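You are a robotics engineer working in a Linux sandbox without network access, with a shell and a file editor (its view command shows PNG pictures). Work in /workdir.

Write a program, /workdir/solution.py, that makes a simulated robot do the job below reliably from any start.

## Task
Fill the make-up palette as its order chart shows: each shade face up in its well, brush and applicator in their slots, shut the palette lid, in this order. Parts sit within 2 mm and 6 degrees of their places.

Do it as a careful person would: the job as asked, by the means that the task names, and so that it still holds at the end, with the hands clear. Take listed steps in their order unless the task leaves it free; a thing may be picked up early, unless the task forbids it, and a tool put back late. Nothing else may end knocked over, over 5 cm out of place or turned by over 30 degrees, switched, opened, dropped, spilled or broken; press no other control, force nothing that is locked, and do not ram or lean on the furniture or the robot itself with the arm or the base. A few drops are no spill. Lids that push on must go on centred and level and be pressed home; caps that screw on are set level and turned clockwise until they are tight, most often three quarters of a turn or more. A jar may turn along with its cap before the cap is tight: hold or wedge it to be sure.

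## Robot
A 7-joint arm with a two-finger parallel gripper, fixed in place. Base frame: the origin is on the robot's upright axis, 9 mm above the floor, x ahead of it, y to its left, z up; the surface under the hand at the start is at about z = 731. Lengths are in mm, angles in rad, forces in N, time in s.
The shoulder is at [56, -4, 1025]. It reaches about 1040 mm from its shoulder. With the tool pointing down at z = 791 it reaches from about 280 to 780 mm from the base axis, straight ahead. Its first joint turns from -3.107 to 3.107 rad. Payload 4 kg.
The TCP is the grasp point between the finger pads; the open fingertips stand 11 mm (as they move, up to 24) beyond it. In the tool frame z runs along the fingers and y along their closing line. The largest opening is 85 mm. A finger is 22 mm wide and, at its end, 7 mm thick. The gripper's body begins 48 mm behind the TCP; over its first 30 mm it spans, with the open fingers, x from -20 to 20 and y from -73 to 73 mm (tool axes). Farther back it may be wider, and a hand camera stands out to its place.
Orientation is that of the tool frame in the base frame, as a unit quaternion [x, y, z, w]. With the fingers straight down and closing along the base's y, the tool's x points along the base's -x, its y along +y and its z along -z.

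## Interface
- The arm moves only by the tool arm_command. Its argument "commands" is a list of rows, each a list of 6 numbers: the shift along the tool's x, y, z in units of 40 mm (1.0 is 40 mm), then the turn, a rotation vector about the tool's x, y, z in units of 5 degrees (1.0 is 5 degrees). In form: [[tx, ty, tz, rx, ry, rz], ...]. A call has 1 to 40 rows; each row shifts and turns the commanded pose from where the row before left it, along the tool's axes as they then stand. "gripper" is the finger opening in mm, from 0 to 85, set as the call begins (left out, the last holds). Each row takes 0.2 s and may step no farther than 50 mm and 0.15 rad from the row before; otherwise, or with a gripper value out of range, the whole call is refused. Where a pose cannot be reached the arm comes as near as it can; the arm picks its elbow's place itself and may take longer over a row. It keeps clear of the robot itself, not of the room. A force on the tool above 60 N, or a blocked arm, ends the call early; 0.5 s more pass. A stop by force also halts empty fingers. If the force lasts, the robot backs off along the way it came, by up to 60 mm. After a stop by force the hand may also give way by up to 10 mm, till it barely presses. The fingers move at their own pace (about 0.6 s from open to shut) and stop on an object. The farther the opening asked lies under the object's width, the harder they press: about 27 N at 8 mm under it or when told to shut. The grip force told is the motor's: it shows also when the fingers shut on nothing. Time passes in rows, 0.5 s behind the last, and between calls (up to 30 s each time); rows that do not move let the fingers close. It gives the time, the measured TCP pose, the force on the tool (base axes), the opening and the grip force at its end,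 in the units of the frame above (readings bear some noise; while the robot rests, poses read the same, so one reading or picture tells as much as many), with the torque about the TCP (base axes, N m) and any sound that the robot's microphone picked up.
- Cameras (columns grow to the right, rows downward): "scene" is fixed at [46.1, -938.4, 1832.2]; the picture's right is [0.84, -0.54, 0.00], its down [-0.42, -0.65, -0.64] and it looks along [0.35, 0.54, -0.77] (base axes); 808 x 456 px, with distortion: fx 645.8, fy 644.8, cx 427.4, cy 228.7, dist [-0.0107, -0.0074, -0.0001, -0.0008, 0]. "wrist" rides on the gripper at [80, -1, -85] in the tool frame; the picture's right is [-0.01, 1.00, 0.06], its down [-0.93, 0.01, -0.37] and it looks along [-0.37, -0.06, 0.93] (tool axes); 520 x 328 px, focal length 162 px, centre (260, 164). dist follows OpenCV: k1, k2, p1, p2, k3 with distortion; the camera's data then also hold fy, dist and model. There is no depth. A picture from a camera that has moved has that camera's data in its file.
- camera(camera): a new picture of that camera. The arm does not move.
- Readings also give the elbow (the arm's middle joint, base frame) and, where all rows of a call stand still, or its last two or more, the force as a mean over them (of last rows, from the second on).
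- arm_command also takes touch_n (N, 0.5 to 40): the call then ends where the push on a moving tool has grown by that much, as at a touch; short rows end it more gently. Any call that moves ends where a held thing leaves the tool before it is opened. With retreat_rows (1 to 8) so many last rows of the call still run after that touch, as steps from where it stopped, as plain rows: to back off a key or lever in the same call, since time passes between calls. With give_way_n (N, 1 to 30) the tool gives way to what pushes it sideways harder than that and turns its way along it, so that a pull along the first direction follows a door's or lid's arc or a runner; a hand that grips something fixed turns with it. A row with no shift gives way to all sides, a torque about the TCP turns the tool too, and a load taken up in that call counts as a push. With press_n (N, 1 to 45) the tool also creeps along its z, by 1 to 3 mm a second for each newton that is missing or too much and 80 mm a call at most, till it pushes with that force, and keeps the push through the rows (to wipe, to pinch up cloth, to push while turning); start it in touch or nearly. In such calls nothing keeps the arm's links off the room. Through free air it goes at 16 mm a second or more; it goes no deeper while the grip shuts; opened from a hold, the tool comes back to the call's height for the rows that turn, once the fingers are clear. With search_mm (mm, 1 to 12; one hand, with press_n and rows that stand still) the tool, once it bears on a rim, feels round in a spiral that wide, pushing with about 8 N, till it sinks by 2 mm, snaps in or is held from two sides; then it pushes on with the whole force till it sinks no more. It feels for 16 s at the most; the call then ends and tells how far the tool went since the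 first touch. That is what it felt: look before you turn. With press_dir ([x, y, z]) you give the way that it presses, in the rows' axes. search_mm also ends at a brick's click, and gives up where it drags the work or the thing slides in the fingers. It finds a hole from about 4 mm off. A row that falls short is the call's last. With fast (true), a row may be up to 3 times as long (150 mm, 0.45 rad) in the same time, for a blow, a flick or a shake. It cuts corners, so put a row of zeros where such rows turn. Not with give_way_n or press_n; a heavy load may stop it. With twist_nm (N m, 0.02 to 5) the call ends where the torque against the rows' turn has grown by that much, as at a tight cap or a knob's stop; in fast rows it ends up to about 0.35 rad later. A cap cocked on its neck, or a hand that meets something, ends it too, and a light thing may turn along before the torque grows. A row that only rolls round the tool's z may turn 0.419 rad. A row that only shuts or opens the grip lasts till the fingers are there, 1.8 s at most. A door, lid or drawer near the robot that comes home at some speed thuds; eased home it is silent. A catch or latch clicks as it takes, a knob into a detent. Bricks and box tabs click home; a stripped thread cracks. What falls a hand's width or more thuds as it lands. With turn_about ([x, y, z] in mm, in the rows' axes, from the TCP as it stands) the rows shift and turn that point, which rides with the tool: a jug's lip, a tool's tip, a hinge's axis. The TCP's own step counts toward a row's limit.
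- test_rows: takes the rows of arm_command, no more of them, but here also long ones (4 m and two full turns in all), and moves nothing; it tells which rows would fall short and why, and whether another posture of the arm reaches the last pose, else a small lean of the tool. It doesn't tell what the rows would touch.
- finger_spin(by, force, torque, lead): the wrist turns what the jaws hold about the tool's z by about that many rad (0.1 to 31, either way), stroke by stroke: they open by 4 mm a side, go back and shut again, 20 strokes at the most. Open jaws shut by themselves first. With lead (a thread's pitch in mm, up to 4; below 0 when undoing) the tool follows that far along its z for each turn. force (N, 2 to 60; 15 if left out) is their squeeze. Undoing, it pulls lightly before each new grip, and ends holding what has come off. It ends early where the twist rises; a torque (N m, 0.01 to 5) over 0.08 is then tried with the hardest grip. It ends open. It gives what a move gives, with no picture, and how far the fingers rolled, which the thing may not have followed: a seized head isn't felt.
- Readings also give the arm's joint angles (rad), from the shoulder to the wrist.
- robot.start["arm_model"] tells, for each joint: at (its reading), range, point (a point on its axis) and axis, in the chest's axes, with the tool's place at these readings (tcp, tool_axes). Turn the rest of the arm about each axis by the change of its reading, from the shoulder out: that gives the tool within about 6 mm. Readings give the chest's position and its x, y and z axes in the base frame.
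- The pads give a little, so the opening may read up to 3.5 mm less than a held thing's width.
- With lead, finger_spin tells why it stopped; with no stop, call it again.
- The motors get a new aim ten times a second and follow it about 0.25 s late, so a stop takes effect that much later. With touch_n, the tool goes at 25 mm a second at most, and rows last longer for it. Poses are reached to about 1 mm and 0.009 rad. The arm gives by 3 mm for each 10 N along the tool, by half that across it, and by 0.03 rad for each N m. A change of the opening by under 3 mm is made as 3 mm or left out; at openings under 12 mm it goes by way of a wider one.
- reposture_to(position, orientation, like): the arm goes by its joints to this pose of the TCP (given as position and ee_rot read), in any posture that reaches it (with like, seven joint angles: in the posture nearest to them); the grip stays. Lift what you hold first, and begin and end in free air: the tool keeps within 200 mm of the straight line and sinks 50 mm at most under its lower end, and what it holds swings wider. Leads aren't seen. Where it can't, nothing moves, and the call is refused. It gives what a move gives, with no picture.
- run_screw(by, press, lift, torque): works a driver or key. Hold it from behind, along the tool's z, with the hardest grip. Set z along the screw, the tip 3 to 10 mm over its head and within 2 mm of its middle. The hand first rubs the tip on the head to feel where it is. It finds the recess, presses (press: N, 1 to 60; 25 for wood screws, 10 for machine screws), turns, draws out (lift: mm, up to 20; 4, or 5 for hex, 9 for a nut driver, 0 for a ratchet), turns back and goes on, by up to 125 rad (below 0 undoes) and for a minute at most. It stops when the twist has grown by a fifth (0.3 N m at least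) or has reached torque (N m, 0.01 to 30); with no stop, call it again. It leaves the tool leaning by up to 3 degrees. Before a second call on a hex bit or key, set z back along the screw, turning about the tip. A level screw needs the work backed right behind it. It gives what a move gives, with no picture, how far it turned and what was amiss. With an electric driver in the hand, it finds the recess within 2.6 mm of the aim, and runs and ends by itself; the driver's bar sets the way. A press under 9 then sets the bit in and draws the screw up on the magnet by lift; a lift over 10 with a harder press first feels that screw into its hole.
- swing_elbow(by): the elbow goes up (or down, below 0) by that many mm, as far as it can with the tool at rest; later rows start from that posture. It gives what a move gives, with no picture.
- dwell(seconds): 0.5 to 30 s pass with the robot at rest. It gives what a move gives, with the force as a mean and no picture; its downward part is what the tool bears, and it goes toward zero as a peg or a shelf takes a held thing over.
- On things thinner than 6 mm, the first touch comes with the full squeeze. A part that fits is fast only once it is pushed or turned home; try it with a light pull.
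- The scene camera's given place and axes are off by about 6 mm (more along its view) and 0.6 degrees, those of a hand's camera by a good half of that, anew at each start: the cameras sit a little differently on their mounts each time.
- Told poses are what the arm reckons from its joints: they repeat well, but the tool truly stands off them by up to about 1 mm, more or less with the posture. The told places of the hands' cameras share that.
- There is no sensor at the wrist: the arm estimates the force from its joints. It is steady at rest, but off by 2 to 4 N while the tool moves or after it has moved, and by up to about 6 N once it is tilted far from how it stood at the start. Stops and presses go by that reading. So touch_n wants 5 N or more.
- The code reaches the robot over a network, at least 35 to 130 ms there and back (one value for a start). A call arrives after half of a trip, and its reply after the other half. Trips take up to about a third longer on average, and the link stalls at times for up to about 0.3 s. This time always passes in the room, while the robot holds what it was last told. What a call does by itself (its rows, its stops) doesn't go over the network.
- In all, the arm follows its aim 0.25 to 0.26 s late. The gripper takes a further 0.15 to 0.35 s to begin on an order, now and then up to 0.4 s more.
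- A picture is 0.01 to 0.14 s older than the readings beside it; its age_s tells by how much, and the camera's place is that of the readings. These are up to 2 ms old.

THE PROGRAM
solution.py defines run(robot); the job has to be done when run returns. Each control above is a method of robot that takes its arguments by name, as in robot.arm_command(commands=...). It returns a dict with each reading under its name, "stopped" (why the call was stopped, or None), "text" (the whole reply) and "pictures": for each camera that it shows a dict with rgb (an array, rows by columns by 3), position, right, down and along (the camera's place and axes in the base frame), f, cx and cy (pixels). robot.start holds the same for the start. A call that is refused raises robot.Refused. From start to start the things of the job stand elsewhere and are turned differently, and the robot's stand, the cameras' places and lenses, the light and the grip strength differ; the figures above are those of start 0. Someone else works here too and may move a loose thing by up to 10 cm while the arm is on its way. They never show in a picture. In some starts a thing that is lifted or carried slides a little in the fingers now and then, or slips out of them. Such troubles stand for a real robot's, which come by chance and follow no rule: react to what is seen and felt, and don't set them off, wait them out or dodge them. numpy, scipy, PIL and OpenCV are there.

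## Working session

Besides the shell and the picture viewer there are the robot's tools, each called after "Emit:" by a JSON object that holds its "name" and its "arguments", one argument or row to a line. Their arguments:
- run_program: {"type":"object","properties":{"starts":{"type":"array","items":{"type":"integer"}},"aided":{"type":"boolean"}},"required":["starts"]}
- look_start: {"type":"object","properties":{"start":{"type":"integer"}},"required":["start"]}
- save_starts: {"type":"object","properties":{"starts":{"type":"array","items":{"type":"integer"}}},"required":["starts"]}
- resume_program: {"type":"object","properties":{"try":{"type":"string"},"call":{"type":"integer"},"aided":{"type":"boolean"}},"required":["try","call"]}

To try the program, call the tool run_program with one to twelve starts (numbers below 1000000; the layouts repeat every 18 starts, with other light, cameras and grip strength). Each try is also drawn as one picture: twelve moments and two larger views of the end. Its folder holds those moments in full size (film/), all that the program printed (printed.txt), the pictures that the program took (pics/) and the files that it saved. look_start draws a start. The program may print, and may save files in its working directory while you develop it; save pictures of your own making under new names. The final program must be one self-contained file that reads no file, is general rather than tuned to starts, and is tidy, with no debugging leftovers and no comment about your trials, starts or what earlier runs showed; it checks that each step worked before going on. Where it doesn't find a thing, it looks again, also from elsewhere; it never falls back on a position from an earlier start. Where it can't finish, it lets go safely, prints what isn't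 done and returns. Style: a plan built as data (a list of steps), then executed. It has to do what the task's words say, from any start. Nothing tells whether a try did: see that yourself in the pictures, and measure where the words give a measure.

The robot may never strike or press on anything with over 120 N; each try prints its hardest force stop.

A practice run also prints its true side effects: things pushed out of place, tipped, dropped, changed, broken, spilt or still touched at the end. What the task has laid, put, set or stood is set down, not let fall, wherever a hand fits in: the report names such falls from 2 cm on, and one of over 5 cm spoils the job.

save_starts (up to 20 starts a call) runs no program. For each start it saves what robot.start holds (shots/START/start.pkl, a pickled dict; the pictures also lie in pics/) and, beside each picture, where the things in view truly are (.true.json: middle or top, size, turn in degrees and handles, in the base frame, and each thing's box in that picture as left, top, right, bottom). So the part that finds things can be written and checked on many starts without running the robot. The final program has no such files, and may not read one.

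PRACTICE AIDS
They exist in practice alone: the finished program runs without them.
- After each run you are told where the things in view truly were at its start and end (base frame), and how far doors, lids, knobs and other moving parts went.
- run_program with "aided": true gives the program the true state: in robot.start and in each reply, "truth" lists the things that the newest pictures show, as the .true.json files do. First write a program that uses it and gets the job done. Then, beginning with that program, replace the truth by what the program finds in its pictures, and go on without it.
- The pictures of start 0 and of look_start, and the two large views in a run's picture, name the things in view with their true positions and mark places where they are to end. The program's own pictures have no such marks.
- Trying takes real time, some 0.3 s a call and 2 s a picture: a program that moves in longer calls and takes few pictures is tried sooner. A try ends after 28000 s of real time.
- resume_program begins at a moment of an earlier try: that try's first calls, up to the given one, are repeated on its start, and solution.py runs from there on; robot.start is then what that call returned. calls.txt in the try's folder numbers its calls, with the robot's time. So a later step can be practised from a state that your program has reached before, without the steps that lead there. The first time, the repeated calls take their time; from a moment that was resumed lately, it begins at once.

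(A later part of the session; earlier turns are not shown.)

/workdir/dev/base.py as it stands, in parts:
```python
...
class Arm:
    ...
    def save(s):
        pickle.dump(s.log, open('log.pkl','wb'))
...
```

```bash
cd /workdir && sed -n 1400,1859p solution.py; ls runs/050_start720052/pics | tail -40; ls runs/050_start720052/film
```

```text
        # Away from what the survey showed, a dim patch is the hand's own shadow.
        shadow = np.where(self.fixtures.query(cells[..., :2])[0] < 12, 15, 26)
        points.append(cells[~is_bare(lab, shadow) & (palette.case_gap(cells) > 0)])
        if palette.case_gap(part.centre) > 0:
            points.append(palette.point(box_outline(*CASE_HALF, spacing=1.0)[0]))
        return np.vstack(points)

    def hover_over(self, options):
        """Bring the open hand over the first grasp that it can get to. Gives that, or None."""
        for grasp in itertools.islice(options, 12):
            if self.try_travel(shifted(grasp.pose, HOVER * UP), grasp.opening):
                return grasp
        return None

    def drag_out(self, part, clutter):
        """Slide a part that no grasp can get at to a better place, under a light fingertip."""
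        arm = self.arm
        for start, pull in itertools.islice(drags(arm, self.room, part, clutter), 12):
            if self.try_travel(shifted(start, HOVER * UP), 0):
                arm.feel_down(HOVER + 6, step=2.5)
                if arm.at[2] > start[2] - 3:
                    pressed = shifted(arm.aim, -2 * UP)
                    arm.move(pressed, shifted(pressed, pull), step=4.0, touch_n=25)
                    part.centre = part.centre + pull
                self.rise()
                return
        raise Trouble("the hand has no room at the part")

    def hemmed_in(self, well):
        """Whether a seated neighbour leaves no room for a finger beside this well."""
        kind, a, b = WELLS[well]
        along, across = np.divide(FINGER_ROOM, self.palette.scale)
        return any(abs(a - a2) < (along + PART_SIZE[kind2][0]) / 2
                   and abs(b - b2) < across + (PART_SIZE[kind][1] + PART_SIZE[kind2][1]) / 2
                   for kind2, a2, b2 in (WELLS[i] for i in self.filled - {well}))

    def lean_back(self, part):
        """A tool on its edge has rolled off the nearest thing, so it is leaned towards that."""
        beside = self.fixtures.data[self.fixtures.query(part.centre[:2], 50)[1]].mean(0)
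        return np.copysign(45 * DEG, turned(part.centre - at_height(beside, 0), -part.yaw)[1])

    def pick(self, part, grasp):
        """Feel for the surface beside the part, then grip at a known height over it and lift."""
        arm = self.arm
        _, width, height = self.palette.size(part.kind)
        self.missed.append(grasp)
        if not arm.feel_down(HOVER + 8, step=2.5):
            raise Trouble("there is no table under the fingers")
        floor, raised = arm.at[2] - fingertip(grasp.opening), arm.at[2] - grasp.pose[2] > 2.5
        if raised and len(self.missed) == 1:
            raise Trouble("a finger came down on something beside the part")
        square = grasp.square and not (raised or part.face_down) and self.lid_is_open()
        overlap = 3.0 if self.hemmed_in(part.well) else 0.57 * height

        def close(across, tips):
            arm.go(shifted(arm.aim, (floor + tips + fingertip(across) - arm.aim[2]) * UP))
            arm.grip(max(across - SQUEEZE, 0))
            return -3.5 < arm.width - across < 2.5

        self.grasp = replace(grasp, square=square)
        caught = close(grasp.width, height - overlap if square else 0.5)
        if part.kind == "tool" and 2 < arm.width < (width + height) / 2:
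            self.grasp = replace(grasp, width=height, square=False)
            arm.grip(grasp.opening)
            sunk = WELL_DEPTH if self.palette.case_gap(part.centre) < 0 else 0
            caught = close(height, width - 3.5 - sunk)
        if not caught:
            arm.grip(grasp.opening)
            raise Trouble("the fingers did not close on the part")
        self.held, self.hang = part, arm.at[2] - floor
        self.lead = (part.centre - arm.at[:3]) @ heading(arm.at[3])
        self.rise(TEST_LIFT)
        if arm.aim[2] - arm.at[2] > 0.6 * TEST_LIFT:
            self.rise(-TEST_LIFT)
            self.let_go(9)
            raise Trouble("the thing in the fingers is fixed in place")
        self.missed = []
        self.rise(HOVER - TEST_LIFT)

    def let_go(self, margin):
        """Open the fingers, and note that the part is now between them."""
        arm = self.arm
        arm.grip(max(arm.width, self.grasp.width) + margin)
        tips = arm.at[:3] + fingertip(arm.width) * tool_axes(arm.at)[:, 2]
        self.held.centre = at_height(tips, self.palette.part_top(self.held.kind, tips))
        self.held = None

    def leave(self, lead, margin):
        """Let go of a part that has been set down, and draw back. If the strip of the picture that
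        showed its far end stays the same, it clings to a finger, and is set down and wiped off."""
        arm, grasp, low = self.arm, self.grasp, self.arm.aim
        length, width, height = self.palette.size(self.held.kind)
        end = lead + (length + width - grasp.width) / 2
        strip = [(end - back, 0, height - self.hang) for back in range(4, 20)]
        strip = turned(strip, grasp.pose[3]) @ tool_axes(grasp.pose)

        def colours(points):
            return arm.look().colours(arm.at[:3] + points @ tool_axes(arm.at).T)

        before = colours(strip)
        self.let_go(margin)
        for _ in range(4):
            arm.go(shifted(low, -15 * tool_axes(low)[:, 2]), step=4.0)
            aside = [0, (arm.width - grasp.width) / 2, 0]
            change = np.linalg.norm(colours([strip - aside, strip + aside]) - before, axis=-1)
            if np.percentile(change, 75, axis=1).min() > 8:
                break
            arm.move(low, step=1.5, touch_n=6)
            arm.grip(arm.width + 4)
        self.rise()

    def free_spots(self):
        """Places on the table for the held part, the roomiest and nearest first."""
        ends = self.arm.aim[:3], self.palette.centre
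        gaps = np.min([self.fixtures.query(self.spots[:, :2])[0], self.palette.jig_gap(self.spots)]
                      + [part.gap(self.spots, self.palette.scale)
                         for part in self.parts if part is not self.held], axis=0)
        way = sum(np.linalg.norm(self.spots - end, axis=1) for end in ends)
        worn = sum(np.linalg.norm(self.spots - spot, axis=1) < 45 for spot in self.used_spots)
        return self.spots[np.argsort(way / 40 + 12 * worn - gaps.clip(max=65))]

    def set_aside(self):
        """Set the held part down on free table, from where it can be taken squarely.
        A tool that stood on its edge is leaned over, so that it ends up flat."""
        arm, room, palette, grasp = self.arm, self.room, self.palette, self.grasp
        tilt, on_edge = grasp.pose[4], grasp.width < palette.size("tool")[1] - 1
        lean = self.leans[self.held.well] * np.cos(grasp.twist) if on_edge and tilt == 0 else 0.0
        for spot, sense in itertools.product(self.free_spots()[:80], (arm.easy_way, -arm.easy_way)):
            twist = wrap(grasp.twist - sense) + sense
            yaw = arm.bearing(spot) + twist / 2 + arm.easy_way * abs(twist) / 8
            down, again = (behind_tips(pose(spot + 4 * UP, *angles), grasp.width)
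                           for angles in ((yaw, tilt, lean), (yaw - twist,)))
            if (all(has_room(arm, room, p, grasp.opening, 15) for p in (down, again))
                    and (palette.local(spot)[0] < 0 or abs(palette.local(spot)[1]) > 190)
                    and self.try_travel(shifted(down, HOVER * UP))):
                arm.feel_down(HOVER + 12, step=2.5)
                self.used_spots.append(spot)
                self.leave(self.lead, 3.3 if lean else 9)
                return
        raise Trouble("there is no free table to set the part down on")

    def can_lean(self, low):
        """Whether the hand can take up a low pose with only bare table under its low parts."""
        points = hand_points(int(self.grasp.opening), False) @ tool_axes(low).T + low[:3]
        points = points[points[:, 2] < self.palette.table + Room.LOW]
        return (self.fixtures.query(points[:, :2])[0].min() > 5
                and has_room(self.arm, self.room, low, self.grasp.opening, 15))

    def turn_over(self):
        """Turn the held pan over on free table. The hand leans from side to side twice: the pan
        comes to stand on its edge between the fingers, and then to lie on its other face."""
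        arm, grasp = self.arm, self.grasp
        length, width, height = self.palette.size(self.held.kind)
        half = (length + width - grasp.width) / 2
        for spot, turn in itertools.product(self.free_spots()[:200], (90, 70, 110, -90)):
            yaw = arm.bearing(spot) + arm.easy_way * turn * DEG
            down = pose(spot - self.lead * heading(yaw) + self.hang * UP, yaw, grasp.pose[4])
            if (all(map(self.can_lean, quarter_turn(spot + height * UP, yaw, 0, grasp.width)))
                    and self.try_travel(shifted(down, HOVER * UP))):
                break
        else:
            raise Trouble("there is no room to turn the pan over")
        self.used_spots.append(spot)
        arm.feel_down(HOVER + 8, step=2.5)
        for corner, level in ((1, height / 2), (-1, half)):
            arm.grip(grasp.width + 7)
            arc = quarter_turn(spot + level * UP, yaw, corner, grasp.width)
            arm.go(*(shifted(p, 5 * UP) for p in (arm.aim, *arc[3::-1])), step=6.0)
            arm.feel_down(4.5)
            arm.grip(grasp.width - SQUEEZE)
            if arm.width < grasp.width - 3.5:
                raise Trouble("the pan did not stay between the fingers")
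            arm.go(*(shifted(p, (half + 8 - level) * UP) for p in arc), step=6.0, turn=0.1)
            arm.feel_down(half + 10, step=1.5)
        self.grasp, self.hang = replace(grasp, pose=arm.at), arm.at[2] - spot[2]
        self.leave((spot - arm.at[:3]) @ heading(yaw), 9)

    def refit_palette(self, views):
        """The case has play in its jig, so its place is measured again for every part."""
        palette, agree, count = fit_palette(views, self.palette, self.empty, (4, 2.5, 1.5), 3)
        if agree > 0.5 and count > 30:
            self.palette = self.room.palette = palette

    def insert(self, well):
        """Line the held part up with its well by sight, lower it in and let go."""
        arm, part, scale = self.arm, self.held, self.palette.scale
        rim, depth = self.palette.centre[2], WELL_DEPTH * scale
        height = self.palette.size(part.kind)[2]
        tips = 0.4 + (height - depth if self.hemmed_in(well) else 0)
        low, high = rim + max(self.hang - depth, fingertip(arm.width) + tips), rim + self.hang + 15
        self.travel(pose(at_height(self.palette.seat(well), high), self.palette.yaw))
        for _ in range(2):
            view = arm.look()
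            self.refit_palette([view])
            top = arm.at[:3] + self.lead * heading(arm.at[3]) + (height - self.hang) * UP
            lead = self.lead + slide_in_jaws(view, Part(part.kind, top, arm.at[3]), scale)
            place = self.palette.seat(well) - lead * heading(self.palette.yaw) + self.trim
            yaw = arm.aim[3] + self.palette.yaw - arm.at[3]
            arm.go(pose(at_height(place, high - 7), yaw), step=4.0)
            if self.feel_into_well(low):
                self.leave(lead, 3.3)
                return
            self.rise(high - arm.aim[2])
        raise Trouble("the part does not go into its well")

    def feel_into_well(self, low):
        """Sink to `low`. If the part is held up, feel round for the well and trim the aim."""
        arm, middle = self.arm, self.arm.aim
        deep_enough = low + max(0.8, 0.45 * (self.palette.centre[2] + self.hang - low))
        low -= max(arm.at[2] - middle[2], 0)
        arm.feel_down(middle[2] - low, step=1.5)
        if arm.at[2] < deep_enough:
            return True
        for nudge in turned(NUDGES, middle[3]):
            for _ in range(3):
                before = arm.at[2]
                deeper = at_height(middle[:3] + nudge, max(low, before - 1.8))
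                arm.go(pose(deeper, middle[3]), step=0.8)
                if arm.at[2] < deep_enough:
                    self.trim = np.clip(self.trim + 0.4 * nudge, -1.5, 1.5)
                    return True
                if arm.at[2] > before - 1:
                    break
        return False

    def feel_seat(self, well):
        """Whether a light touch finds a part's top as low as it is in its well."""
        top = pose(self.palette.seat(well) + fingertip(0) * UP, self.palette.yaw)
        self.travel(shifted(top, 14 * UP), 0)
        self.arm.feel_down(17, step=1.5)
        proud = self.arm.at[2] - top[2]
        self.rise()
        return abs(proud) < 1.4

    def check_seats(self, wells):
        """Look at these wells from two sides, and feel where the look leaves a doubt.
        Those whose part sits flat in them count as filled."""
        self.open_lid()
        left = np.mean([WELLS[i][2] for i in wells]) / 2
        views = [self.look_from(22, left + side, 70) for side in (-40, 40)]
        self.filled |= set(wells)
        self.refit_palette(views)
        palette = self.palette
        for well in wells:
            kind = WELLS[well][0]
            seat = Part(kind, palette.seat(well), palette.yaw)
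            rise, lean = (0.05, 0.002) if kind == "tool" else (2, 0.15)
            seen, agree = fit_part(views, seat, palette.scale, (3, 3, rise, 0.1, lean, lean))
            proud = seen.point(part_outline(kind)[0], palette.scale)[:, 2].max() - seat.centre[2]
            colours = mosaic(views, seat.point(colour_spots(kind), palette.scale))[0]
            colours = np.median(colours, axis=1)
            unlike = np.linalg.norm(self.order[well] - shade(colours), axis=-1).max()
            there = (agree > 0.3 and unlike < 12 and (kind == "tool" or not is_metal(colours[0]))
                     and np.linalg.norm((seen.centre - seat.centre)[:2]) < 4)
            plain = (kind != "tool" and unlike < 6.5 and -1.5 < proud < 2.5
                     and np.hypot(seen.pitch, seen.bank) < 4 * DEG)
            if not (there and (plain or self.feel_seat(well))):
                self.filled.discard(well)

    def recover(self):
        """Get back to an empty hand in free air, whatever went wrong."""
        arm = self.arm
        if self.room and arm.aim[2] < self.palette.table + 62:
            arm.move(shifted(arm.aim, (self.palette.table + 62 - arm.aim[2]) * UP), step=12.0)
        arm.renew_aim()
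        if self.held and arm.width < self.grasp.width - 3.5:
            self.let_go(9)
        if self.held:
            try:
                self.set_aside()
            except Trouble:
                if self.held:
                    down = shifted(arm.aim, (self.palette.table - arm.aim[2]) * UP)
                    arm.move(down, step=4.0, touch_n=6)
                    self.let_go(9)
                    arm.move(shifted(arm.aim, 45 * UP), step=12.0)

    def take(self, well):
        """Get a square hold of a well's part. One that is hard to get at is first moved to free
        table, with the lid swung out of the way if need be. False if the part is in its well."""
        for attempt in range(5):
            part, view = self.locate(well)
            self.leans.setdefault(well, self.lean_back(part))
            self.arm.renew_aim()
            if np.linalg.norm((part.centre - self.palette.seat(well))[:2]) < 4:
                self.check_seats([well])
                if well in self.filled:
                    return False
            clutter = self.obstacles_near(part, view)
            grasp = self.hover_over(grasps(self.arm, self.room, part, clutter, self.missed,
                                           detour=2 + 3 * attempt))
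            if grasp:
                self.pick(part, grasp)
                if self.grasp.square:
                    self.used_spots = []
                    return True
                if part.face_down:
                    self.turn_over()
                else:
                    self.set_aside()
                self.open_lid()
            elif self.lid_is_open() and self.palette.hinge_gap(part.centre) < 250:
                self.swing_lid(LID_AJAR)
            else:
                self.drag_out(part, clutter)
        raise Trouble("the part cannot be taken squarely")

    def fill(self, well):
        if self.take(well):
            self.insert(well)
            self.check_seats([well])
        if well not in self.filled:
            raise Trouble("the part does not sit in its well")

    def check_all(self, *kinds):
        """Look over all the wells of these kinds, and put right what has come out."""
        wells = [i for i, well in enumerate(WELLS) if well[0] in kinds]
        self.check_seats(wells)
        for well in wells:
            if well not in self.filled:
                self.fill(well)

    # ---- the lid

    def lid_is_open(self):
        return self.room.lid > 107 * DEG

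    def open_lid(self):
        for _ in range(3):
            if self.lid_is_open():
                return
            self.swing_lid(121 * DEG)
        raise Trouble("the lid does not stay open")

    def measure_lid(self):
        """Look down on the lid's clasp from two or three places."""
        room, views = self.room, []
        expected, room.lid = room.lid, max(room.lid, LID_AJAR)
        over = lid_pose(self.arm, self.palette, room.lid)
        for back in (0, 45, 90):
            self.travel(shifted(over, 70 * UP - back * heading(self.palette.yaw)), LID_JAWS)
            views.append(self.arm.look())
            angle = back and find_lid(views, self.palette, expected - 12 * DEG, expected + 20 * DEG)
            if angle:
                break
        angle = angle or find_lid(views, self.palette, 0.0, 130 * DEG)
        if angle is None and expected > LID_DOWN:
            raise Trouble("the lid's clasp is not to be seen")
        room.lid = expected if angle is None else max(angle, 0.0)

    def swing_lid(self, angle):
        """Lead the lid's edge round to an angle, loosely between the fingers."""
        arm, room = self.arm, self.room
        self.measure_lid()
        if room.lid < LID_DOWN:
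            return
        angles = np.linspace(room.lid, angle, int(abs(angle - room.lid) / (3 * DEG)) + 2)
        arc = np.array([lid_pose(arm, self.palette, a, hook=7) for a in angles])
        astride = lid_pose(arm, self.palette, room.lid)
        self.travel(shifted(astride, -40 * tool_axes(astride)[:, 2]), LID_JAWS)
        if arm.move(astride, step=4.0, touch_n=7):
            arm.move(*arc, touch_n=25)
            room.lid = angles[np.linalg.norm((arc - arm.at)[:, :3], axis=1).argmin()]
        if room.lid < LID_DOWN:
            arm.go(shifted(arm.aim, turned([-14, 0, 1], self.palette.yaw)), step=1.5)
            self.rise(110)
        else:
            arm.go(shifted(arm.aim, -45 * tool_axes(arm.aim)[:, 2]), step=8.0)
        self.measure_lid()

    def lower_lid(self):
        """Ease the lid down until it rests on its catch."""
        if self.room.lid > LID_DOWN:
            self.swing_lid(10 * DEG)
        if self.room.lid > LID_DOWN:
            raise Trouble("the lid did not come down")

    def latch_lid(self):
        """Press on the lid behind its clasp, harder each time, until a touch finds it down."""
        self.lower_lid()
        arm, palette = self.arm, self.palette
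        shut = pose(palette.point([-52, 0, LID_THICKNESS]) + fingertip(0) * UP, palette.yaw)
        height = 25 + LID_LENGTH * np.tan(self.room.lid)
        self.travel(shifted(shut, height * UP), 0)
        arm.feel_down(height + 5, step=1.5)
        if arm.at[2] < shut[2] - 2.5:
            self.room.lid = LID_AJAR
            self.rise()
            raise Trouble("the lid is not felt on the case")
        for force in (14, 26, 36, 45):
            arm.press(force)
            arm.feel_down(arm.aim[2] - shut[2] + 5, step=1.5)
            if arm.at[2] < shut[2] + 1.5:
                return
        raise Trouble("the lid's catch does not take")

    def stand_clear(self):
        self.arm.go(shifted(self.arm.aim, 160 * UP))


def describe(well):
    kind, a, b = WELLS[well]
    row = "hinge-side" if a > 0 else "front" if a < 0 else "middle"
    if kind == "round":
        return f"fill the {row} {'left' if b > 30 else 'right' if b < 0 else 'centre'} round well"
    return f"fill the {row} {'tool slot' if kind == 'tool' else 'oblong well'}"


@dataclass
class Step:
    name: str
    method: object
    arguments: tuple = ()
    tries: int = 3
    vital: bool = True      # if not, a later step takes up what this one leaves undone


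def make_plan():
    def fills(*kinds):
        return [Step(describe(i), Job.fill, (i,), tries=8, vital=False)
                for i, well in enumerate(WELLS) if well[0] in kinds]

    return [Step("free the wrist", Job.free_wrist),
            Step("find the palette", Job.find_palette),
            Step("read the order chart", Job.read_chart),
            Step("find the parts", Job.take_stock),
            Step("feel the palette's height", Job.feel_palette),
            *fills("oblong", "round"),
            Step("have all shades in their wells", Job.check_all, ("oblong", "round"), tries=8),
            *fills("tool"),
            Step("have all parts in their places", Job.check_all, tuple(PART_SIZE), tries=8),
            Step("lower the lid", Job.lower_lid),
            Step("press the lid shut", Job.latch_lid),
            Step("move the hand clear", Job.stand_clear)]


def carry_out(job, step, faults):
    """Try a step until it has worked. Gives what went wrong last if it never has."""
    for _ in range(step.tries):
        try:
            step.method(job, *step.arguments)
            return None
        except faults as fault:
            reason = str(fault)
            print(f"Setback in step '{step.name}': {reason}")
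        with suppress(*faults):
            job.recover()
    return reason


def run(robot):
    job, plan = Job(robot), make_plan()
    for number, step in enumerate(plan):
        reason = carry_out(job, step, (Trouble, robot.Refused))
        if reason and step.vital:
            undone = [describe(well) for well in job.empty]
            undone += [later.name for later in plan[number:] if later.vital]
            print(f"Could not {step.name}: {reason}.\nNot done: {'; '.join(undone)}.")
            return
    print("The palette is filled and shut.")
552_wrist.json
552_wrist.png
558_wrist.json
558_wrist.png
574_wrist.json
574_wrist.png
592_wrist.json
592_wrist.png
596_wrist.json
596_wrist.png
600_wrist.json
600_wrist.png
618_wrist.json
618_wrist.png
621_wrist.json
621_wrist.png
625_wrist.json
625_wrist.png
636_wrist.json
636_wrist.png
640_wrist.json
640_wrist.png
644_wrist.json
644_wrist.png
648_wrist.json
648_wrist.png
650_wrist.json
650_wrist.png
657_wrist.json
657_wrist.png
659_wrist.json
659_wrist.png
676_wrist.json
676_wrist.png
678_wrist.json
678_wrist.png
685_wrist.json
685_wrist.png
687_wrist.json
687_wrist.png
00_0s.png
01_47s.png
02_82s.png
03_108s.png
04_150s.png
05_213s.png
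06_297s.png
07_409s.png
08_560s.png
09_656s.png
10_767s.png
11_855s.png
```

```bash
cd /workdir && sed -n 555,665p runs/050_start720052/calls.txt | cut -c1-150 | grep -n -i "camera\|stopped" | head -40; python3 -c "
from PIL import Image
import glob
d='runs/050_start720052/pics/'
names=['033','035','648','650']
ims=[Image.open(d+n+'_wrist.png').convert('RGB') for n in names]
W=Image.new('RGB',(1600,1200))
for i,im in enumerate(ims):
    c=im.crop((130,30,390,225)).resize((800,600),Image.LANCZOS)
    W.paste(c,((i%2)*800,(i//2)*600))
W.save('/tmp/chk52.png')
"
```

```text
13:567 737.0 s camera
16:570 739.8 s camera
20:574 744.7 s camera
31:585 759.3 s camera
35:589 763.9 s camera
38:592 766.6 s camera
42:596 771.0 s camera
44:598 772.4 s camera
51:605 783.5 s camera
53:607 784.7 s camera
69:623 814.5 s camera
71:625 815.7 s camera
78:632 836.1 s camera
80:634 837.3 s camera
```

View /tmp/chk52.png

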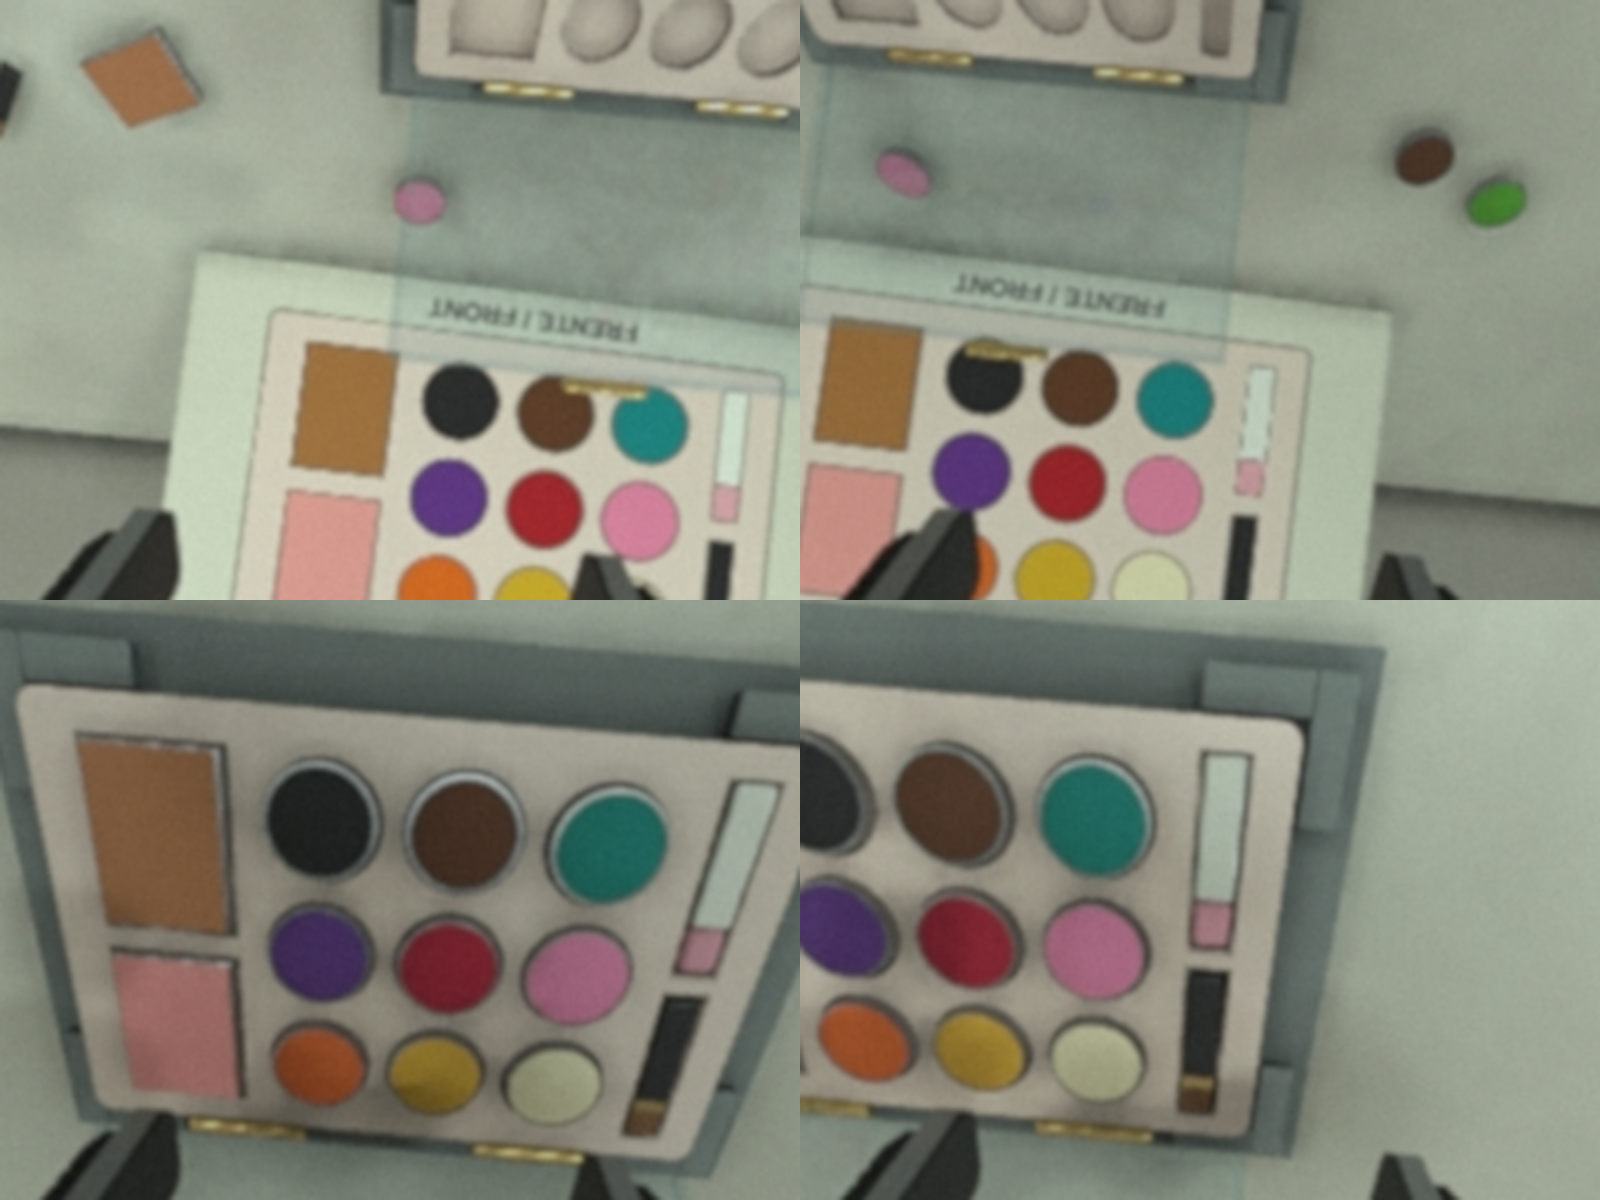

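Emit:
{"name": "run_program", "arguments": {
  "starts": [720036,720037,720038,720039,720040,720041,720042,720043,720044]
}}

```text
start 720036: the program ran to its end; ended at 695 s after 512 calls; force stops 0; side effects: none; picture: runs/051_start720036/film.png
truly, at the start (base frame, mm): cream eyeshadow middle [379.0, -517.0, 736.0], turned 161.0 degrees; gold eyeshadow middle [348.0, 133.0, 736.0], turned -135.0 degrees; orange eyeshadow middle [582.0, 133.0, 736.0], turned -139.0 degrees; pink eyeshadow middle [730.0, -10.0, 736.0], turned 176.0 degrees; red eyeshadow middle [377.0, -113.0, 736.0], turned 16.0 degrees; purple eyeshadow middle [404.0, -225.0, 736.0], turned -78.0 degrees; teal eyeshadow middle [740.0, -310.0, 736.0], turned -3.0 degrees; brown eyeshadow middle [387.0, -18.0, 736.0], turned 45.0 degrees; black eyeshadow middle [323.0, -249.0, 736.0], turned -61.0 degrees; pink blusher middle [762.0, 161.0, 736.0], turned 119.0 degrees; brown bronzer middle [722.0, 99.0, 736.0], turned 39.0 degrees; eye brush middle [604.0, -434.0, 734.0], turned -75.0 degrees; sponge applicator middle [505.0, -514.0, 737.0], turned -137.0 degrees; palette lid middle [638.0, -169.0, 807.0], turned to 112.2 degrees (shut 0.0, open 125.0); blue eyeshadow middle [453.0, -340.0, 736.0], turned -86.0 degrees; palette case middle [541.0, -163.0, 741.0], turned -94.0 degrees
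truly, at the end (base frame, mm): cream eyeshadow middle [581.0, -116.0, 747.0], turned -173.0 degrees; gold eyeshadow middle [579.0, -152.0, 747.0], turned -151.0 degrees; orange eyeshadow middle [577.0, -189.0, 747.0], turned -141.0 degrees; pink eyeshadow middle [544.0, -113.0, 747.0], turned -113.0 degrees; red eyeshadow middle [542.0, -150.0, 747.0], turned 29.0 degrees; purple eyeshadow middle [539.0, -187.0, 747.0], turned -66.0 degrees; teal eyeshadow middle [507.0, -111.0, 747.0], turned -10.0 degrees; brown eyeshadow middle [505.0, -148.0, 747.0], turned 42.0 degrees; black eyeshadow middle [503.0, -185.0, 747.0], turned -33.0 degrees; pink blusher middle [565.0, -232.0, 747.0], turned 87.0 degrees; brown bronzer middle [508.0, -229.0, 747.0], turned 86.0 degrees; eye brush middle [575.0, -83.0, 746.0], turned -94.0 degrees; sponge applicator middle [517.0, -78.0, 746.0], turned -93.0 degrees; palette lid middle [540.0, -163.0, 754.0], turned to -0.0 degrees (shut 0.0, open 125.0); palette case middle [541.0, -163.0, 741.0], turned -94.0 degrees; blue eyeshadow middle [453.0, -340.0, 736.0], turned -86.0 degrees
truly, parts that move: palette lid turns from 0 (shut) to 125 (open) degrees: 112.2 at the start, -0 to 115.8 on the way, -0 at the end
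Setback in step 'fill the front left round well': stopped in row 13: the held thing left the tool; the commanded pose is now the measured one
Setback in step 'fill the front tool slot': stopped in row 5: the held thing left the tool; the commanded pose is now the measured one
The palette is filled and shut.

start 720037: the program ran to its end; ended at 784 s after 553 calls; force stops 0; side effects: none; picture: runs/051_start720037/film.png
truly, at the start (base frame, mm): cream eyeshadow middle [435.0, 209.0, 748.0], turned 53.0 degrees; gold eyeshadow middle [447.0, 43.0, 748.0], turned -162.0 degrees; orange eyeshadow middle [684.0, 382.0, 748.0], turned 87.0 degrees; pink eyeshadow middle [669.0, 108.0, 748.0], turned -42.0 degrees; red eyeshadow middle [474.0, 478.0, 748.0], turned -130.0 degrees; purple eyeshadow middle [632.0, 571.0, 748.0], turned -144.0 degrees; teal eyeshadow middle [763.0, -20.0, 748.0], turned -98.0 degrees; brown eyeshadow middle [540.0, 492.0, 748.0], turned 123.0 degrees; black eyeshadow middle [355.0, 582.0, 748.0], turned 64.0 degrees; pink blusher middle [476.0, 555.0, 748.0], turned -46.0 degrees; brown bronzer middle [338.0, 221.0, 748.0], turned 102.0 degrees; eye brush middle [483.0, -3.0, 747.0], turned -118.0 degrees; sponge applicator middle [673.0, -29.0, 747.0], turned -103.0 degrees; palette lid middle [644.0, 266.0, 818.0], turned to 112.3 degrees (shut 0.0, open 125.0); grey swab cup middle [489.0, -236.0, 766.0], turned -75.0 degrees; price ticket middle [630.0, -220.0, 771.0], turned -89.0 degrees
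truly, at the end (base frame, mm): cream eyeshadow middle [583.0, 314.0, 759.0], turned 39.0 degrees; gold eyeshadow middle [584.0, 277.0, 759.0], turned -147.0 degrees; orange eyeshadow middle [584.0, 241.0, 759.0], turned 143.0 degrees; pink eyeshadow middle [547.0, 314.0, 759.0], turned -80.0 degrees; red eyeshadow middle [548.0, 277.0, 759.0], turned -159.0 degrees; purple eyeshadow middle [548.0, 241.0, 759.0], turned -168.0 degrees; teal eyeshadow middle [510.0, 313.0, 759.0], turned -121.0 degrees; brown eyeshadow middle [511.0, 277.0, 759.0], turned 94.0 degrees; black eyeshadow middle [511.0, 240.0, 759.0], turned 35.0 degrees; pink blusher middle [576.0, 198.0, 759.0], turned -89.0 degrees; brown bronzer middle [520.0, 197.0, 759.0], turned 91.0 degrees; eye brush middle [575.0, 347.0, 758.0], turned -89.0 degrees; sponge applicator middle [517.0, 345.0, 758.0], turned -89.0 degrees; palette lid middle [546.0, 265.0, 766.0], turned to -0.0 degrees (shut 0.0, open 125.0); palette case middle [548.0, 265.0, 754.0], turned -89.0 degrees; blue eyeshadow middle [546.0, 101.0, 748.0], turned -68.0 degrees
truly, parts that move: palette lid turns from 0 (shut) to 125 (open) degrees: 112.3 at the start, -0 to 113.7 on the way, -0 at the end
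The palette is filled and shut.

start 720038: the program ran to its end; ended at 790 s after 537 calls; force stops 0; side effects: none; picture: runs/051_start720038/film.png
truly, at the start (base frame, mm): cream eyeshadow middle [740.0, 67.0, 748.0], turned -116.0 degrees; gold eyeshadow middle [484.0, 69.0, 748.0], turned -121.0 degrees; orange eyeshadow middle [426.0, -39.0, 748.0], turned -119.0 degrees; pink eyeshadow middle [418.0, 177.0, 748.0], turned -10.0 degrees; red eyeshadow middle [361.0, 201.0, 748.0], turned -165.0 degrees; purple eyeshadow middle [466.0, 323.0, 748.0], turned 35.0 degrees; teal eyeshadow middle [397.0, 468.0, 748.0], turned 58.0 degrees; brown eyeshadow middle [658.0, -147.0, 748.0], turned 71.0 degrees; black eyeshadow middle [696.0, 267.0, 748.0], turned -135.0 degrees; pink blusher middle [743.0, -33.0, 748.0], turned -143.0 degrees; brown bronzer middle [322.0, 417.0, 748.0], turned 1.0 degrees; eye brush middle [529.0, -16.0, 747.0], turned -67.0 degrees; sponge applicator middle [528.0, -159.0, 747.0], turned -79.0 degrees; palette lid middle [685.0, 206.0, 808.0], turned to 125.0 degrees (shut 0.0, open 125.0); palette case middle [580.0, 198.0, 753.0], turned -86.0 degrees; blue eyeshadow middle [571.0, 45.0, 748.0], turned -52.0 degrees
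truly, at the end (base frame, mm): cream eyeshadow middle [611.0, 247.0, 758.0], turned -170.0 degrees; gold eyeshadow middle [614.0, 211.0, 758.0], turned -125.0 degrees; orange eyeshadow middle [616.0, 176.0, 758.0], turned -109.0 degrees; pink eyeshadow middle [575.0, 244.0, 758.0], turned -21.0 degrees; red eyeshadow middle [578.0, 209.0, 758.0], turned 175.0 degrees; purple eyeshadow middle [581.0, 173.0, 758.0], turned 15.0 degrees; teal eyeshadow middle [540.0, 241.0, 758.0], turned 35.0 degrees; brown eyeshadow middle [542.0, 206.0, 758.0], turned 75.0 degrees; black eyeshadow middle [545.0, 170.0, 758.0], turned 35.0 degrees; pink blusher middle [611.0, 133.0, 758.0], turned -85.0 degrees; brown bronzer middle [557.0, 129.0, 758.0], turned -85.0 degrees; eye brush middle [601.0, 278.0, 757.0], turned -86.0 degrees; sponge applicator middle [544.0, 274.0, 757.0], turned -86.0 degrees; palette lid middle [578.0, 196.0, 765.0], turned to -0.0 degrees (shut 0.0, open 125.0); palette case middle [579.0, 197.0, 753.0], turned -86.0 degrees; blue eyeshadow middle [571.0, 45.0, 748.0], turned -52.0 degrees
truly, parts that move: palette lid turns from 0 (shut) to 125 (open) degrees: 125 at the start, -0 to 125 on the way, -0 at the end
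Setback in step 'fill the front oblong well': the fingers did not close on the part
The palette is filled and shut.

start 720039: the program ran to its end; ended at 770 s after 551 calls; force stops 0; side effects: none; picture: runs/051_start720039/film.png
truly, at the start (base frame, mm): cream eyeshadow middle [537.0, 320.0, 753.0], turned -175.0 degrees; gold eyeshadow middle [477.0, 154.0, 753.0], turned 31.0 degrees; orange eyeshadow middle [713.0, -146.0, 753.0], turned -3.0 degrees; pink eyeshadow middle [730.0, 145.0, 753.0], turned -83.0 degrees; red eyeshadow middle [604.0, 339.0, 753.0], turned 172.0 degrees; purple eyeshadow middle [648.0, 203.0, 753.0], turned 149.0 degrees; teal eyeshadow middle [423.0, 248.0, 753.0], turned -170.0 degrees; brown eyeshadow middle [407.0, -70.0, 753.0], turned 162.0 degrees; black eyeshadow middle [674.0, -38.0, 753.0], turned -109.0 degrees; pink blusher middle [771.0, 386.0, 753.0], turned 22.0 degrees; brown bronzer middle [527.0, -182.0, 753.0], turned 134.0 degrees; eye brush middle [434.0, -180.0, 752.0], turned -84.0 degrees; sponge applicator middle [664.0, -309.0, 752.0], turned -126.0 degrees; palette lid middle [661.0, 26.0, 813.0], turned to 117.9 degrees (shut 0.0, open 125.0); blue eyeshadow middle [471.0, -107.0, 753.0], turned -63.0 degrees
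truly, at the end (base frame, mm): cream eyeshadow middle [607.0, 74.0, 763.0], turned 166.0 degrees; gold eyeshadow middle [605.0, 41.0, 763.0], turned 22.0 degrees; orange eyeshadow middle [602.0, 9.0, 763.0], turned 8.0 degrees; pink eyeshadow middle [575.0, 76.0, 763.0], turned -7.0 degrees; red eyeshadow middle [572.0, 44.0, 763.0], turned 152.0 degrees; purple eyeshadow middle [569.0, 11.0, 763.0], turned 144.0 degrees; teal eyeshadow middle [542.0, 79.0, 763.0], turned 170.0 degrees; brown eyeshadow middle [540.0, 46.0, 763.0], turned 169.0 degrees; black eyeshadow middle [537.0, 14.0, 763.0], turned 37.0 degrees; pink blusher middle [592.0, -29.0, 763.0], turned 85.0 degrees; brown bronzer middle [541.0, -25.0, 763.0], turned 85.0 degrees; eye brush middle [602.0, 103.0, 762.0], turned -95.0 degrees; sponge applicator middle [551.0, 107.0, 762.0], turned -95.0 degrees; palette lid middle [570.0, 33.0, 769.0], turned to -0.0 degrees (shut 0.0, open 125.0); palette case middle [571.0, 33.0, 758.0], turned -95.0 degrees; blue eyeshadow middle [471.0, -107.0, 753.0], turned -63.0 degrees
truly, parts that move: palette lid turns from 0 (shut) to 125 (open) degrees: 117.9 at the start, -0 to 118.4 on the way, -0 at the end
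The palette is filled and shut.

start 720040: the program ran to its end; ended at 762 s after 544 calls; force stops 0; side effects: none; picture: runs/051_start720040/film.png
truly, at the start (base frame, mm): cream eyeshadow middle [738.0, -112.0, 739.0], turned 132.0 degrees; gold eyeshadow middle [328.0, 214.0, 739.0], turned 146.0 degrees; orange eyeshadow middle [621.0, 457.0, 739.0], turned -88.0 degrees; pink eyeshadow middle [765.0, 118.0, 739.0], turned -125.0 degrees; red eyeshadow middle [474.0, 395.0, 739.0], turned -157.0 degrees; purple eyeshadow middle [504.0, 156.0, 739.0], turned -18.0 degrees; teal eyeshadow middle [430.0, 496.0, 739.0], turned -57.0 degrees; brown eyeshadow middle [562.0, 90.0, 739.0], turned -150.0 degrees; black eyeshadow middle [521.0, 341.0, 739.0], turned 131.0 degrees; pink blusher middle [461.0, 632.0, 739.0], turned 134.0 degrees; brown bronzer middle [517.0, 571.0, 739.0], turned 139.0 degrees; eye brush middle [712.0, -3.0, 738.0], turned -36.0 degrees; sponge applicator middle [764.0, -11.0, 738.0], turned -73.0 degrees; palette lid middle [719.0, 307.0, 804.0], turned to 118.1 degrees (shut 0.0, open 125.0)
truly, at the end (base frame, mm): cream eyeshadow middle [640.0, 300.0, 749.0], turned 159.0 degrees; gold eyeshadow middle [663.0, 273.0, 749.0], turned 141.0 degrees; orange eyeshadow middle [686.0, 247.0, 749.0], turned -94.0 degrees; pink eyeshadow middle [613.0, 276.0, 749.0], turned -112.0 degrees; red eyeshadow middle [636.0, 250.0, 749.0], turned -162.0 degrees; purple eyeshadow middle [660.0, 223.0, 749.0], turned -5.0 degrees; teal eyeshadow middle [586.0, 253.0, 749.0], turned -59.0 degrees; brown eyeshadow middle [610.0, 227.0, 749.0], turned -136.0 degrees; black eyeshadow middle [634.0, 200.0, 749.0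], turned 127.0 degrees; pink blusher middle [708.0, 210.0, 749.0], turned 132.0 degrees; brown bronzer middle [666.0, 174.0, 749.0], turned 131.0 degrees; eye brush middle [613.0, 318.0, 748.0], turned -49.0 degrees; sponge applicator middle [572.0, 281.0, 748.0], turned -49.0 degrees; palette lid middle [644.0, 240.0, 756.0], turned to -0.0 degrees (shut 0.0, open 125.0); palette case middle [644.0, 241.0, 744.0], turned -49.0 degrees; blue eyeshadow middle [656.0, 84.0, 739.0], turned -70.0 degrees
truly, parts that move: palette lid turns from 0 (shut) to 125 (open) degrees: 118.1 at the start, -0 to 121.6 on the way, -0 at the end
Setback in step 'fill the front left round well': the fingers did not close on the part
The palette is filled and shut.

start 720041: the program ran to its end; ended at 834 s after 603 calls; force stops 0; side effects: none; picture: runs/051_start720041/film.png
truly, at the start (base frame, mm): cream eyeshadow middle [749.0, 31.0, 744.0], turned -87.0 degrees; gold eyeshadow middle [367.0, 1.0, 744.0], turned 166.0 degrees; orange eyeshadow middle [581.0, -242.0, 744.0], turned 0.0 degrees; pink eyeshadow middle [602.0, 308.0, 744.0], turned 112.0 degrees; red eyeshadow middle [449.0, 416.0, 744.0], turned -130.0 degrees; purple eyeshadow middle [549.0, 373.0, 744.0], turned 3.0 degrees; teal eyeshadow middle [688.0, -41.0, 744.0], turned 25.0 degrees; brown eyeshadow middle [677.0, 429.0, 744.0], turned 87.0 degrees; black eyeshadow middle [757.0, 172.0, 744.0], turned -38.0 degrees; pink blusher middle [471.0, 153.0, 744.0], turned 19.0 degrees; brown bronzer middle [513.0, 303.0, 744.0], turned 34.0 degrees; eye brush middle [487.0, -88.0, 743.0], turned -69.0 degrees; sponge applicator middle [702.0, -172.0, 743.0], turned -83.0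 degrees; palette lid middle [685.0, 132.0, 810.0], turned to 113.5 degrees (shut 0.0, open 125.0)
truly, at the end (base frame, mm): cream eyeshadow middle [625.0, 177.0, 754.0], turned -94.0 degrees; gold eyeshadow middle [627.0, 142.0, 754.0], turned 168.0 degrees; orange eyeshadow middle [628.0, 108.0, 754.0], turned -12.0 degrees; pink eyeshadow middle [590.0, 175.0, 754.0], turned 72.0 degrees; red eyeshadow middle [592.0, 140.0, 754.0], turned -149.0 degrees; purple eyeshadow middle [594.0, 106.0, 754.0], turned -8.0 degrees; teal eyeshadow middle [556.0, 174.0, 754.0], turned 28.0 degrees; brown eyeshadow middle [557.0, 139.0, 754.0], turned 101.0 degrees; black eyeshadow middle [559.0, 105.0, 754.0], turned -56.0 degrees; pink blusher middle [622.0, 67.0, 754.0], turned 93.0 degrees; brown bronzer middle [569.0, 64.0, 754.0], turned 93.0 degrees; eye brush middle [616.0, 207.0, 753.0], turned -87.0 degrees; sponge applicator middle [562.0, 204.0, 753.0], turned -87.0 degrees; palette lid middle [592.0, 129.0, 761.0], turned to -0.0 degrees (shut 0.0, open 125.0); palette case middle [593.0, 129.0, 749.0], turned -87.0 degrees; blue eyeshadow middle [519.0, -32.0, 744.0], turned -81.0 degrees
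truly, parts that move: palette lid turns from 0 (shut) to 125 (open) degrees: 113.5 at the start, -0 to 114.5 on the way, -0 at the end
Setback in step 'fill the front oblong well': stopped in row 9: the held thing left the tool; the commanded pose is now the measured one
Setback in step 'fill the middle left round well': the fingers did not close on the part
The palette is filled and shut.

start 720042: the program ran to its end; ended at 728 s after 536 calls; force stops 0; side effects: none; picture: runs/051_start720042/film.png
truly, at the start (base frame, mm): cream eyeshadow middle [529.0, -96.0, 751.0], turned 165.0 degrees; gold eyeshadow middle [634.0, 462.0, 751.0], turned -128.0 degrees; orange eyeshadow middle [750.0, 463.0, 751.0], turned 2.0 degrees; pink eyeshadow middle [634.0, 245.0, 751.0], turned -3.0 degrees; red eyeshadow middle [553.0, 326.0, 751.0], turned 170.0 degrees; purple eyeshadow middle [535.0, 274.0, 751.0], turned 105.0 degrees; teal eyeshadow middle [425.0, -261.0, 751.0], turned -31.0 degrees; brown eyeshadow middle [471.0, 365.0, 751.0], turned -160.0 degrees; black eyeshadow middle [479.0, 281.0, 751.0], turned 101.0 degrees; pink blusher middle [750.0, -83.0, 751.0], turned 161.0 degrees; brown bronzer middle [440.0, -85.0, 751.0], turned -55.0 degrees; eye brush middle [686.0, -78.0, 750.0], turned -78.0 degrees; sponge applicator middle [476.0, -129.0, 750.0], turned -94.0 degrees; palette lid middle [661.0, 101.0, 813.0], turned to 114.1 degrees (shut 0.0, open 125.0); green eyeshadow middle [611.0, 301.0, 751.0], turned -127.0 degrees; palette case middle [574.0, 105.0, 756.0], turned -92.0 degrees
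truly, at the end (base frame, mm): cream eyeshadow middle [607.0, 147.0, 761.0], turned 163.0 degrees; gold eyeshadow middle [606.0, 114.0, 761.0], turned -123.0 degrees; orange eyeshadow middle [605.0, 81.0, 761.0], turned 12.0 degrees; pink eyeshadow middle [574.0, 148.0, 761.0], turned 85.0 degrees; red eyeshadow middle [573.0, 115.0, 761.0], turned 158.0 degrees; purple eyeshadow middle [572.0, 82.0, 761.0], turned 97.0 degrees; teal eyeshadow middle [542.0, 149.0, 761.0], turned -18.0 degrees; brown eyeshadow middle [540.0, 117.0, 761.0], turned 177.0 degrees; black eyeshadow middle [539.0, 84.0, 761.0], turned 79.0 degrees; pink blusher middle [596.0, 43.0, 761.0], turned 88.0 degrees; brown bronzer middle [545.0, 45.0, 761.0], turned -92.0 degrees; eye brush middle [601.0, 176.0, 760.0], turned -92.0 degrees; sponge applicator middle [550.0, 178.0, 760.0], turned -92.0 degrees; palette lid middle [572.0, 104.0, 767.0], turned to -0.0 degrees (shut 0.0, open 125.0); palette case middle [573.0, 104.0, 756.0], turned -92.0 degrees; blue eyeshadow middle [474.0, -28.0, 751.0], turned -84.0 degrees
truly, parts that move: palette lid turns from 0 (shut) to 125 (open) degrees: 114.1 at the start, -0 to 115.5 on the way, -0 at the end
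The palette is filled and shut.

start 720043: the program ran to its end; ended at 827 s after 594 calls; force stops 0; side effects: none; picture: runs/051_start720043/film.png
truly, at the start (base frame, mm): cream eyeshadow middle [427.0, 49.0, 739.0], turned -83.0 degrees; gold eyeshadow middle [761.0, 306.0, 739.0], turned -86.0 degrees; orange eyeshadow middle [783.0, 219.0, 739.0], turned -83.0 degrees; pink eyeshadow middle [342.0, 195.0, 739.0], turned -83.0 degrees; red eyeshadow middle [781.0, 146.0, 739.0], turned 59.0 degrees; purple eyeshadow middle [680.0, -142.0, 739.0], turned -161.0 degrees; teal eyeshadow middle [439.0, -33.0, 739.0], turned -126.0 degrees; brown eyeshadow middle [553.0, -183.0, 739.0], turned 60.0 degrees; black eyeshadow middle [608.0, 356.0, 739.0], turned 144.0 degrees; pink blusher middle [730.0, 103.0, 739.0], turned -128.0 degrees; brown bronzer middle [751.0, -114.0, 739.0], turned -168.0 degrees; eye brush middle [447.0, -156.0, 738.0], turned -131.0 degrees; sponge applicator middle [700.0, -240.0, 738.0], turned -60.0 degrees; palette lid middle [674.0, 56.0, 800.0], turned to 116.6 degrees (shut 0.0, open 125.0); palette case middle [584.0, 58.0, 744.0], turned -91.0 degrees; green eyeshadow middle [661.0, 240.0, 739.0], turned -71.0 degrees
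truly, at the end (base frame, mm): cream eyeshadow middle [617.0, 103.0, 749.0], turned -84.0 degrees; gold eyeshadow middle [616.0, 70.0, 749.0], turned -91.0 degrees; orange eyeshadow middle [615.0, 36.0, 749.0], turned -64.0 degrees; pink eyeshadow middle [584.0, 103.0, 749.0], turned -100.0 degrees; red eyeshadow middle [583.0, 70.0, 749.0], turned 67.0 degrees; purple eyeshadow middle [583.0, 38.0, 749.0], turned -162.0 degrees; teal eyeshadow middle [551.0, 105.0, 749.0], turned -127.0 degrees; brown eyeshadow middle [550.0, 71.0, 749.0], turned 74.0 degrees; black eyeshadow middle [550.0, 38.0, 749.0], turned 129.0 degrees; pink blusher middle [607.0, -1.0, 749.0], turned 88.0 degrees; brown bronzer middle [556.0, -1.0, 749.0], turned 89.0 degrees; eye brush middle [610.0, 132.0, 748.0], turned -91.0 degrees; sponge applicator middle [559.0, 134.0, 748.0], turned -91.0 degrees; palette lid middle [582.0, 59.0, 755.0], turned to -0.0 degrees (shut 0.0, open 125.0); palette case middle [583.0, 59.0, 744.0], turned -91.0 degrees; blue eyeshadow middle [586.0, -132.0, 739.0], turned -71.0 degrees
truly, parts that move: palette lid turns from 0 (shut) to 125 (open) degrees: 116.6 at the start, -0 to 116.7 on the way, -0 at the end
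Setback in step 'fill the hinge-side oblong well': the fingers did not close on the part
The palette is filled and shut.

start 720044: the program ran to its end; ended at 651 s after 476 calls; force stops 0; side effects: none; picture: runs/051_start720044/film.png
truly, at the start (base frame, mm): cream eyeshadow middle [719.0, 215.0, 744.0], turned 119.0 degrees; gold eyeshadow middle [518.0, 206.0, 744.0], turned -116.0 degrees; orange eyeshadow middle [456.0, -196.0, 744.0], turned 60.0 degrees; pink eyeshadow middle [393.0, -293.0, 744.0], turned 99.0 degrees; red eyeshadow middle [604.0, -185.0, 744.0], turned -169.0 degrees; purple eyeshadow middle [473.0, -280.0, 744.0], turned 53.0 degrees; teal eyeshadow middle [647.0, 283.0, 744.0], turned 102.0 degrees; brown eyeshadow middle [444.0, 102.0, 744.0], turned 61.0 degrees; black eyeshadow middle [405.0, 288.0, 744.0], turned -87.0 degrees; pink blusher middle [622.0, 157.0, 744.0], turned 106.0 degrees; brown bronzer middle [573.0, 228.0, 744.0], turned -149.0 degrees; eye brush middle [548.0, -249.0, 745.0], turned -101.0 degrees; sponge applicator middle [588.0, -364.0, 743.0], turned -76.0 degrees; palette lid middle [690.0, -1.0, 807.0], turned to 125.0 degrees (shut 0.0, open 125.0); palette case middle [579.0, 7.0, 750.0], turned -94.0 degrees; green eyeshadow middle [660.0, 222.0, 744.0], turned -94.0 degrees
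truly, at the end (base frame, mm): cream eyeshadow middle [620.0, 54.0, 755.0], turned 114.0 degrees; gold eyeshadow middle [617.0, 17.0, 755.0], turned -130.0 degrees; orange eyeshadow middle [614.0, -21.0, 755.0], turned 64.0 degrees; pink eyeshadow middle [583.0, 58.0, 755.0], turned 124.0 degrees; red eyeshadow middle [580.0, 20.0, 755.0], turned -167.0 degrees; purple eyeshadow middle [577.0, -17.0, 755.0], turned 65.0 degrees; teal eyeshadow middle [545.0, 60.0, 755.0], turned 81.0 degrees; brown eyeshadow middle [543.0, 23.0, 755.0], turned 51.0 degrees; black eyeshadow middle [540.0, -14.0, 755.0], turned -118.0 degrees; pink blusher middle [602.0, -63.0, 755.0], turned 85.0 degrees; brown bronzer middle [544.0, -59.0, 755.0], turned -95.0 degrees; eye brush middle [615.0, 88.0, 754.0], turned -95.0 degrees; sponge applicator middle [556.0, 92.0, 754.0], turned -95.0 degrees; palette lid middle [578.0, 7.0, 762.0], turned to -0.0 degrees (shut 0.0, open 125.0); palette case middle [579.0, 7.0, 750.0], turned -95.0 degrees; blue eyeshadow middle [477.0, -137.0, 744.0], turned -68.0 degrees
truly, parts that move: palette lid turns from 0 (shut) to 125 (open) degrees: 125 at the start, -0 to 125 on the way, -0 at the end
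The palette is filled and shut.
```

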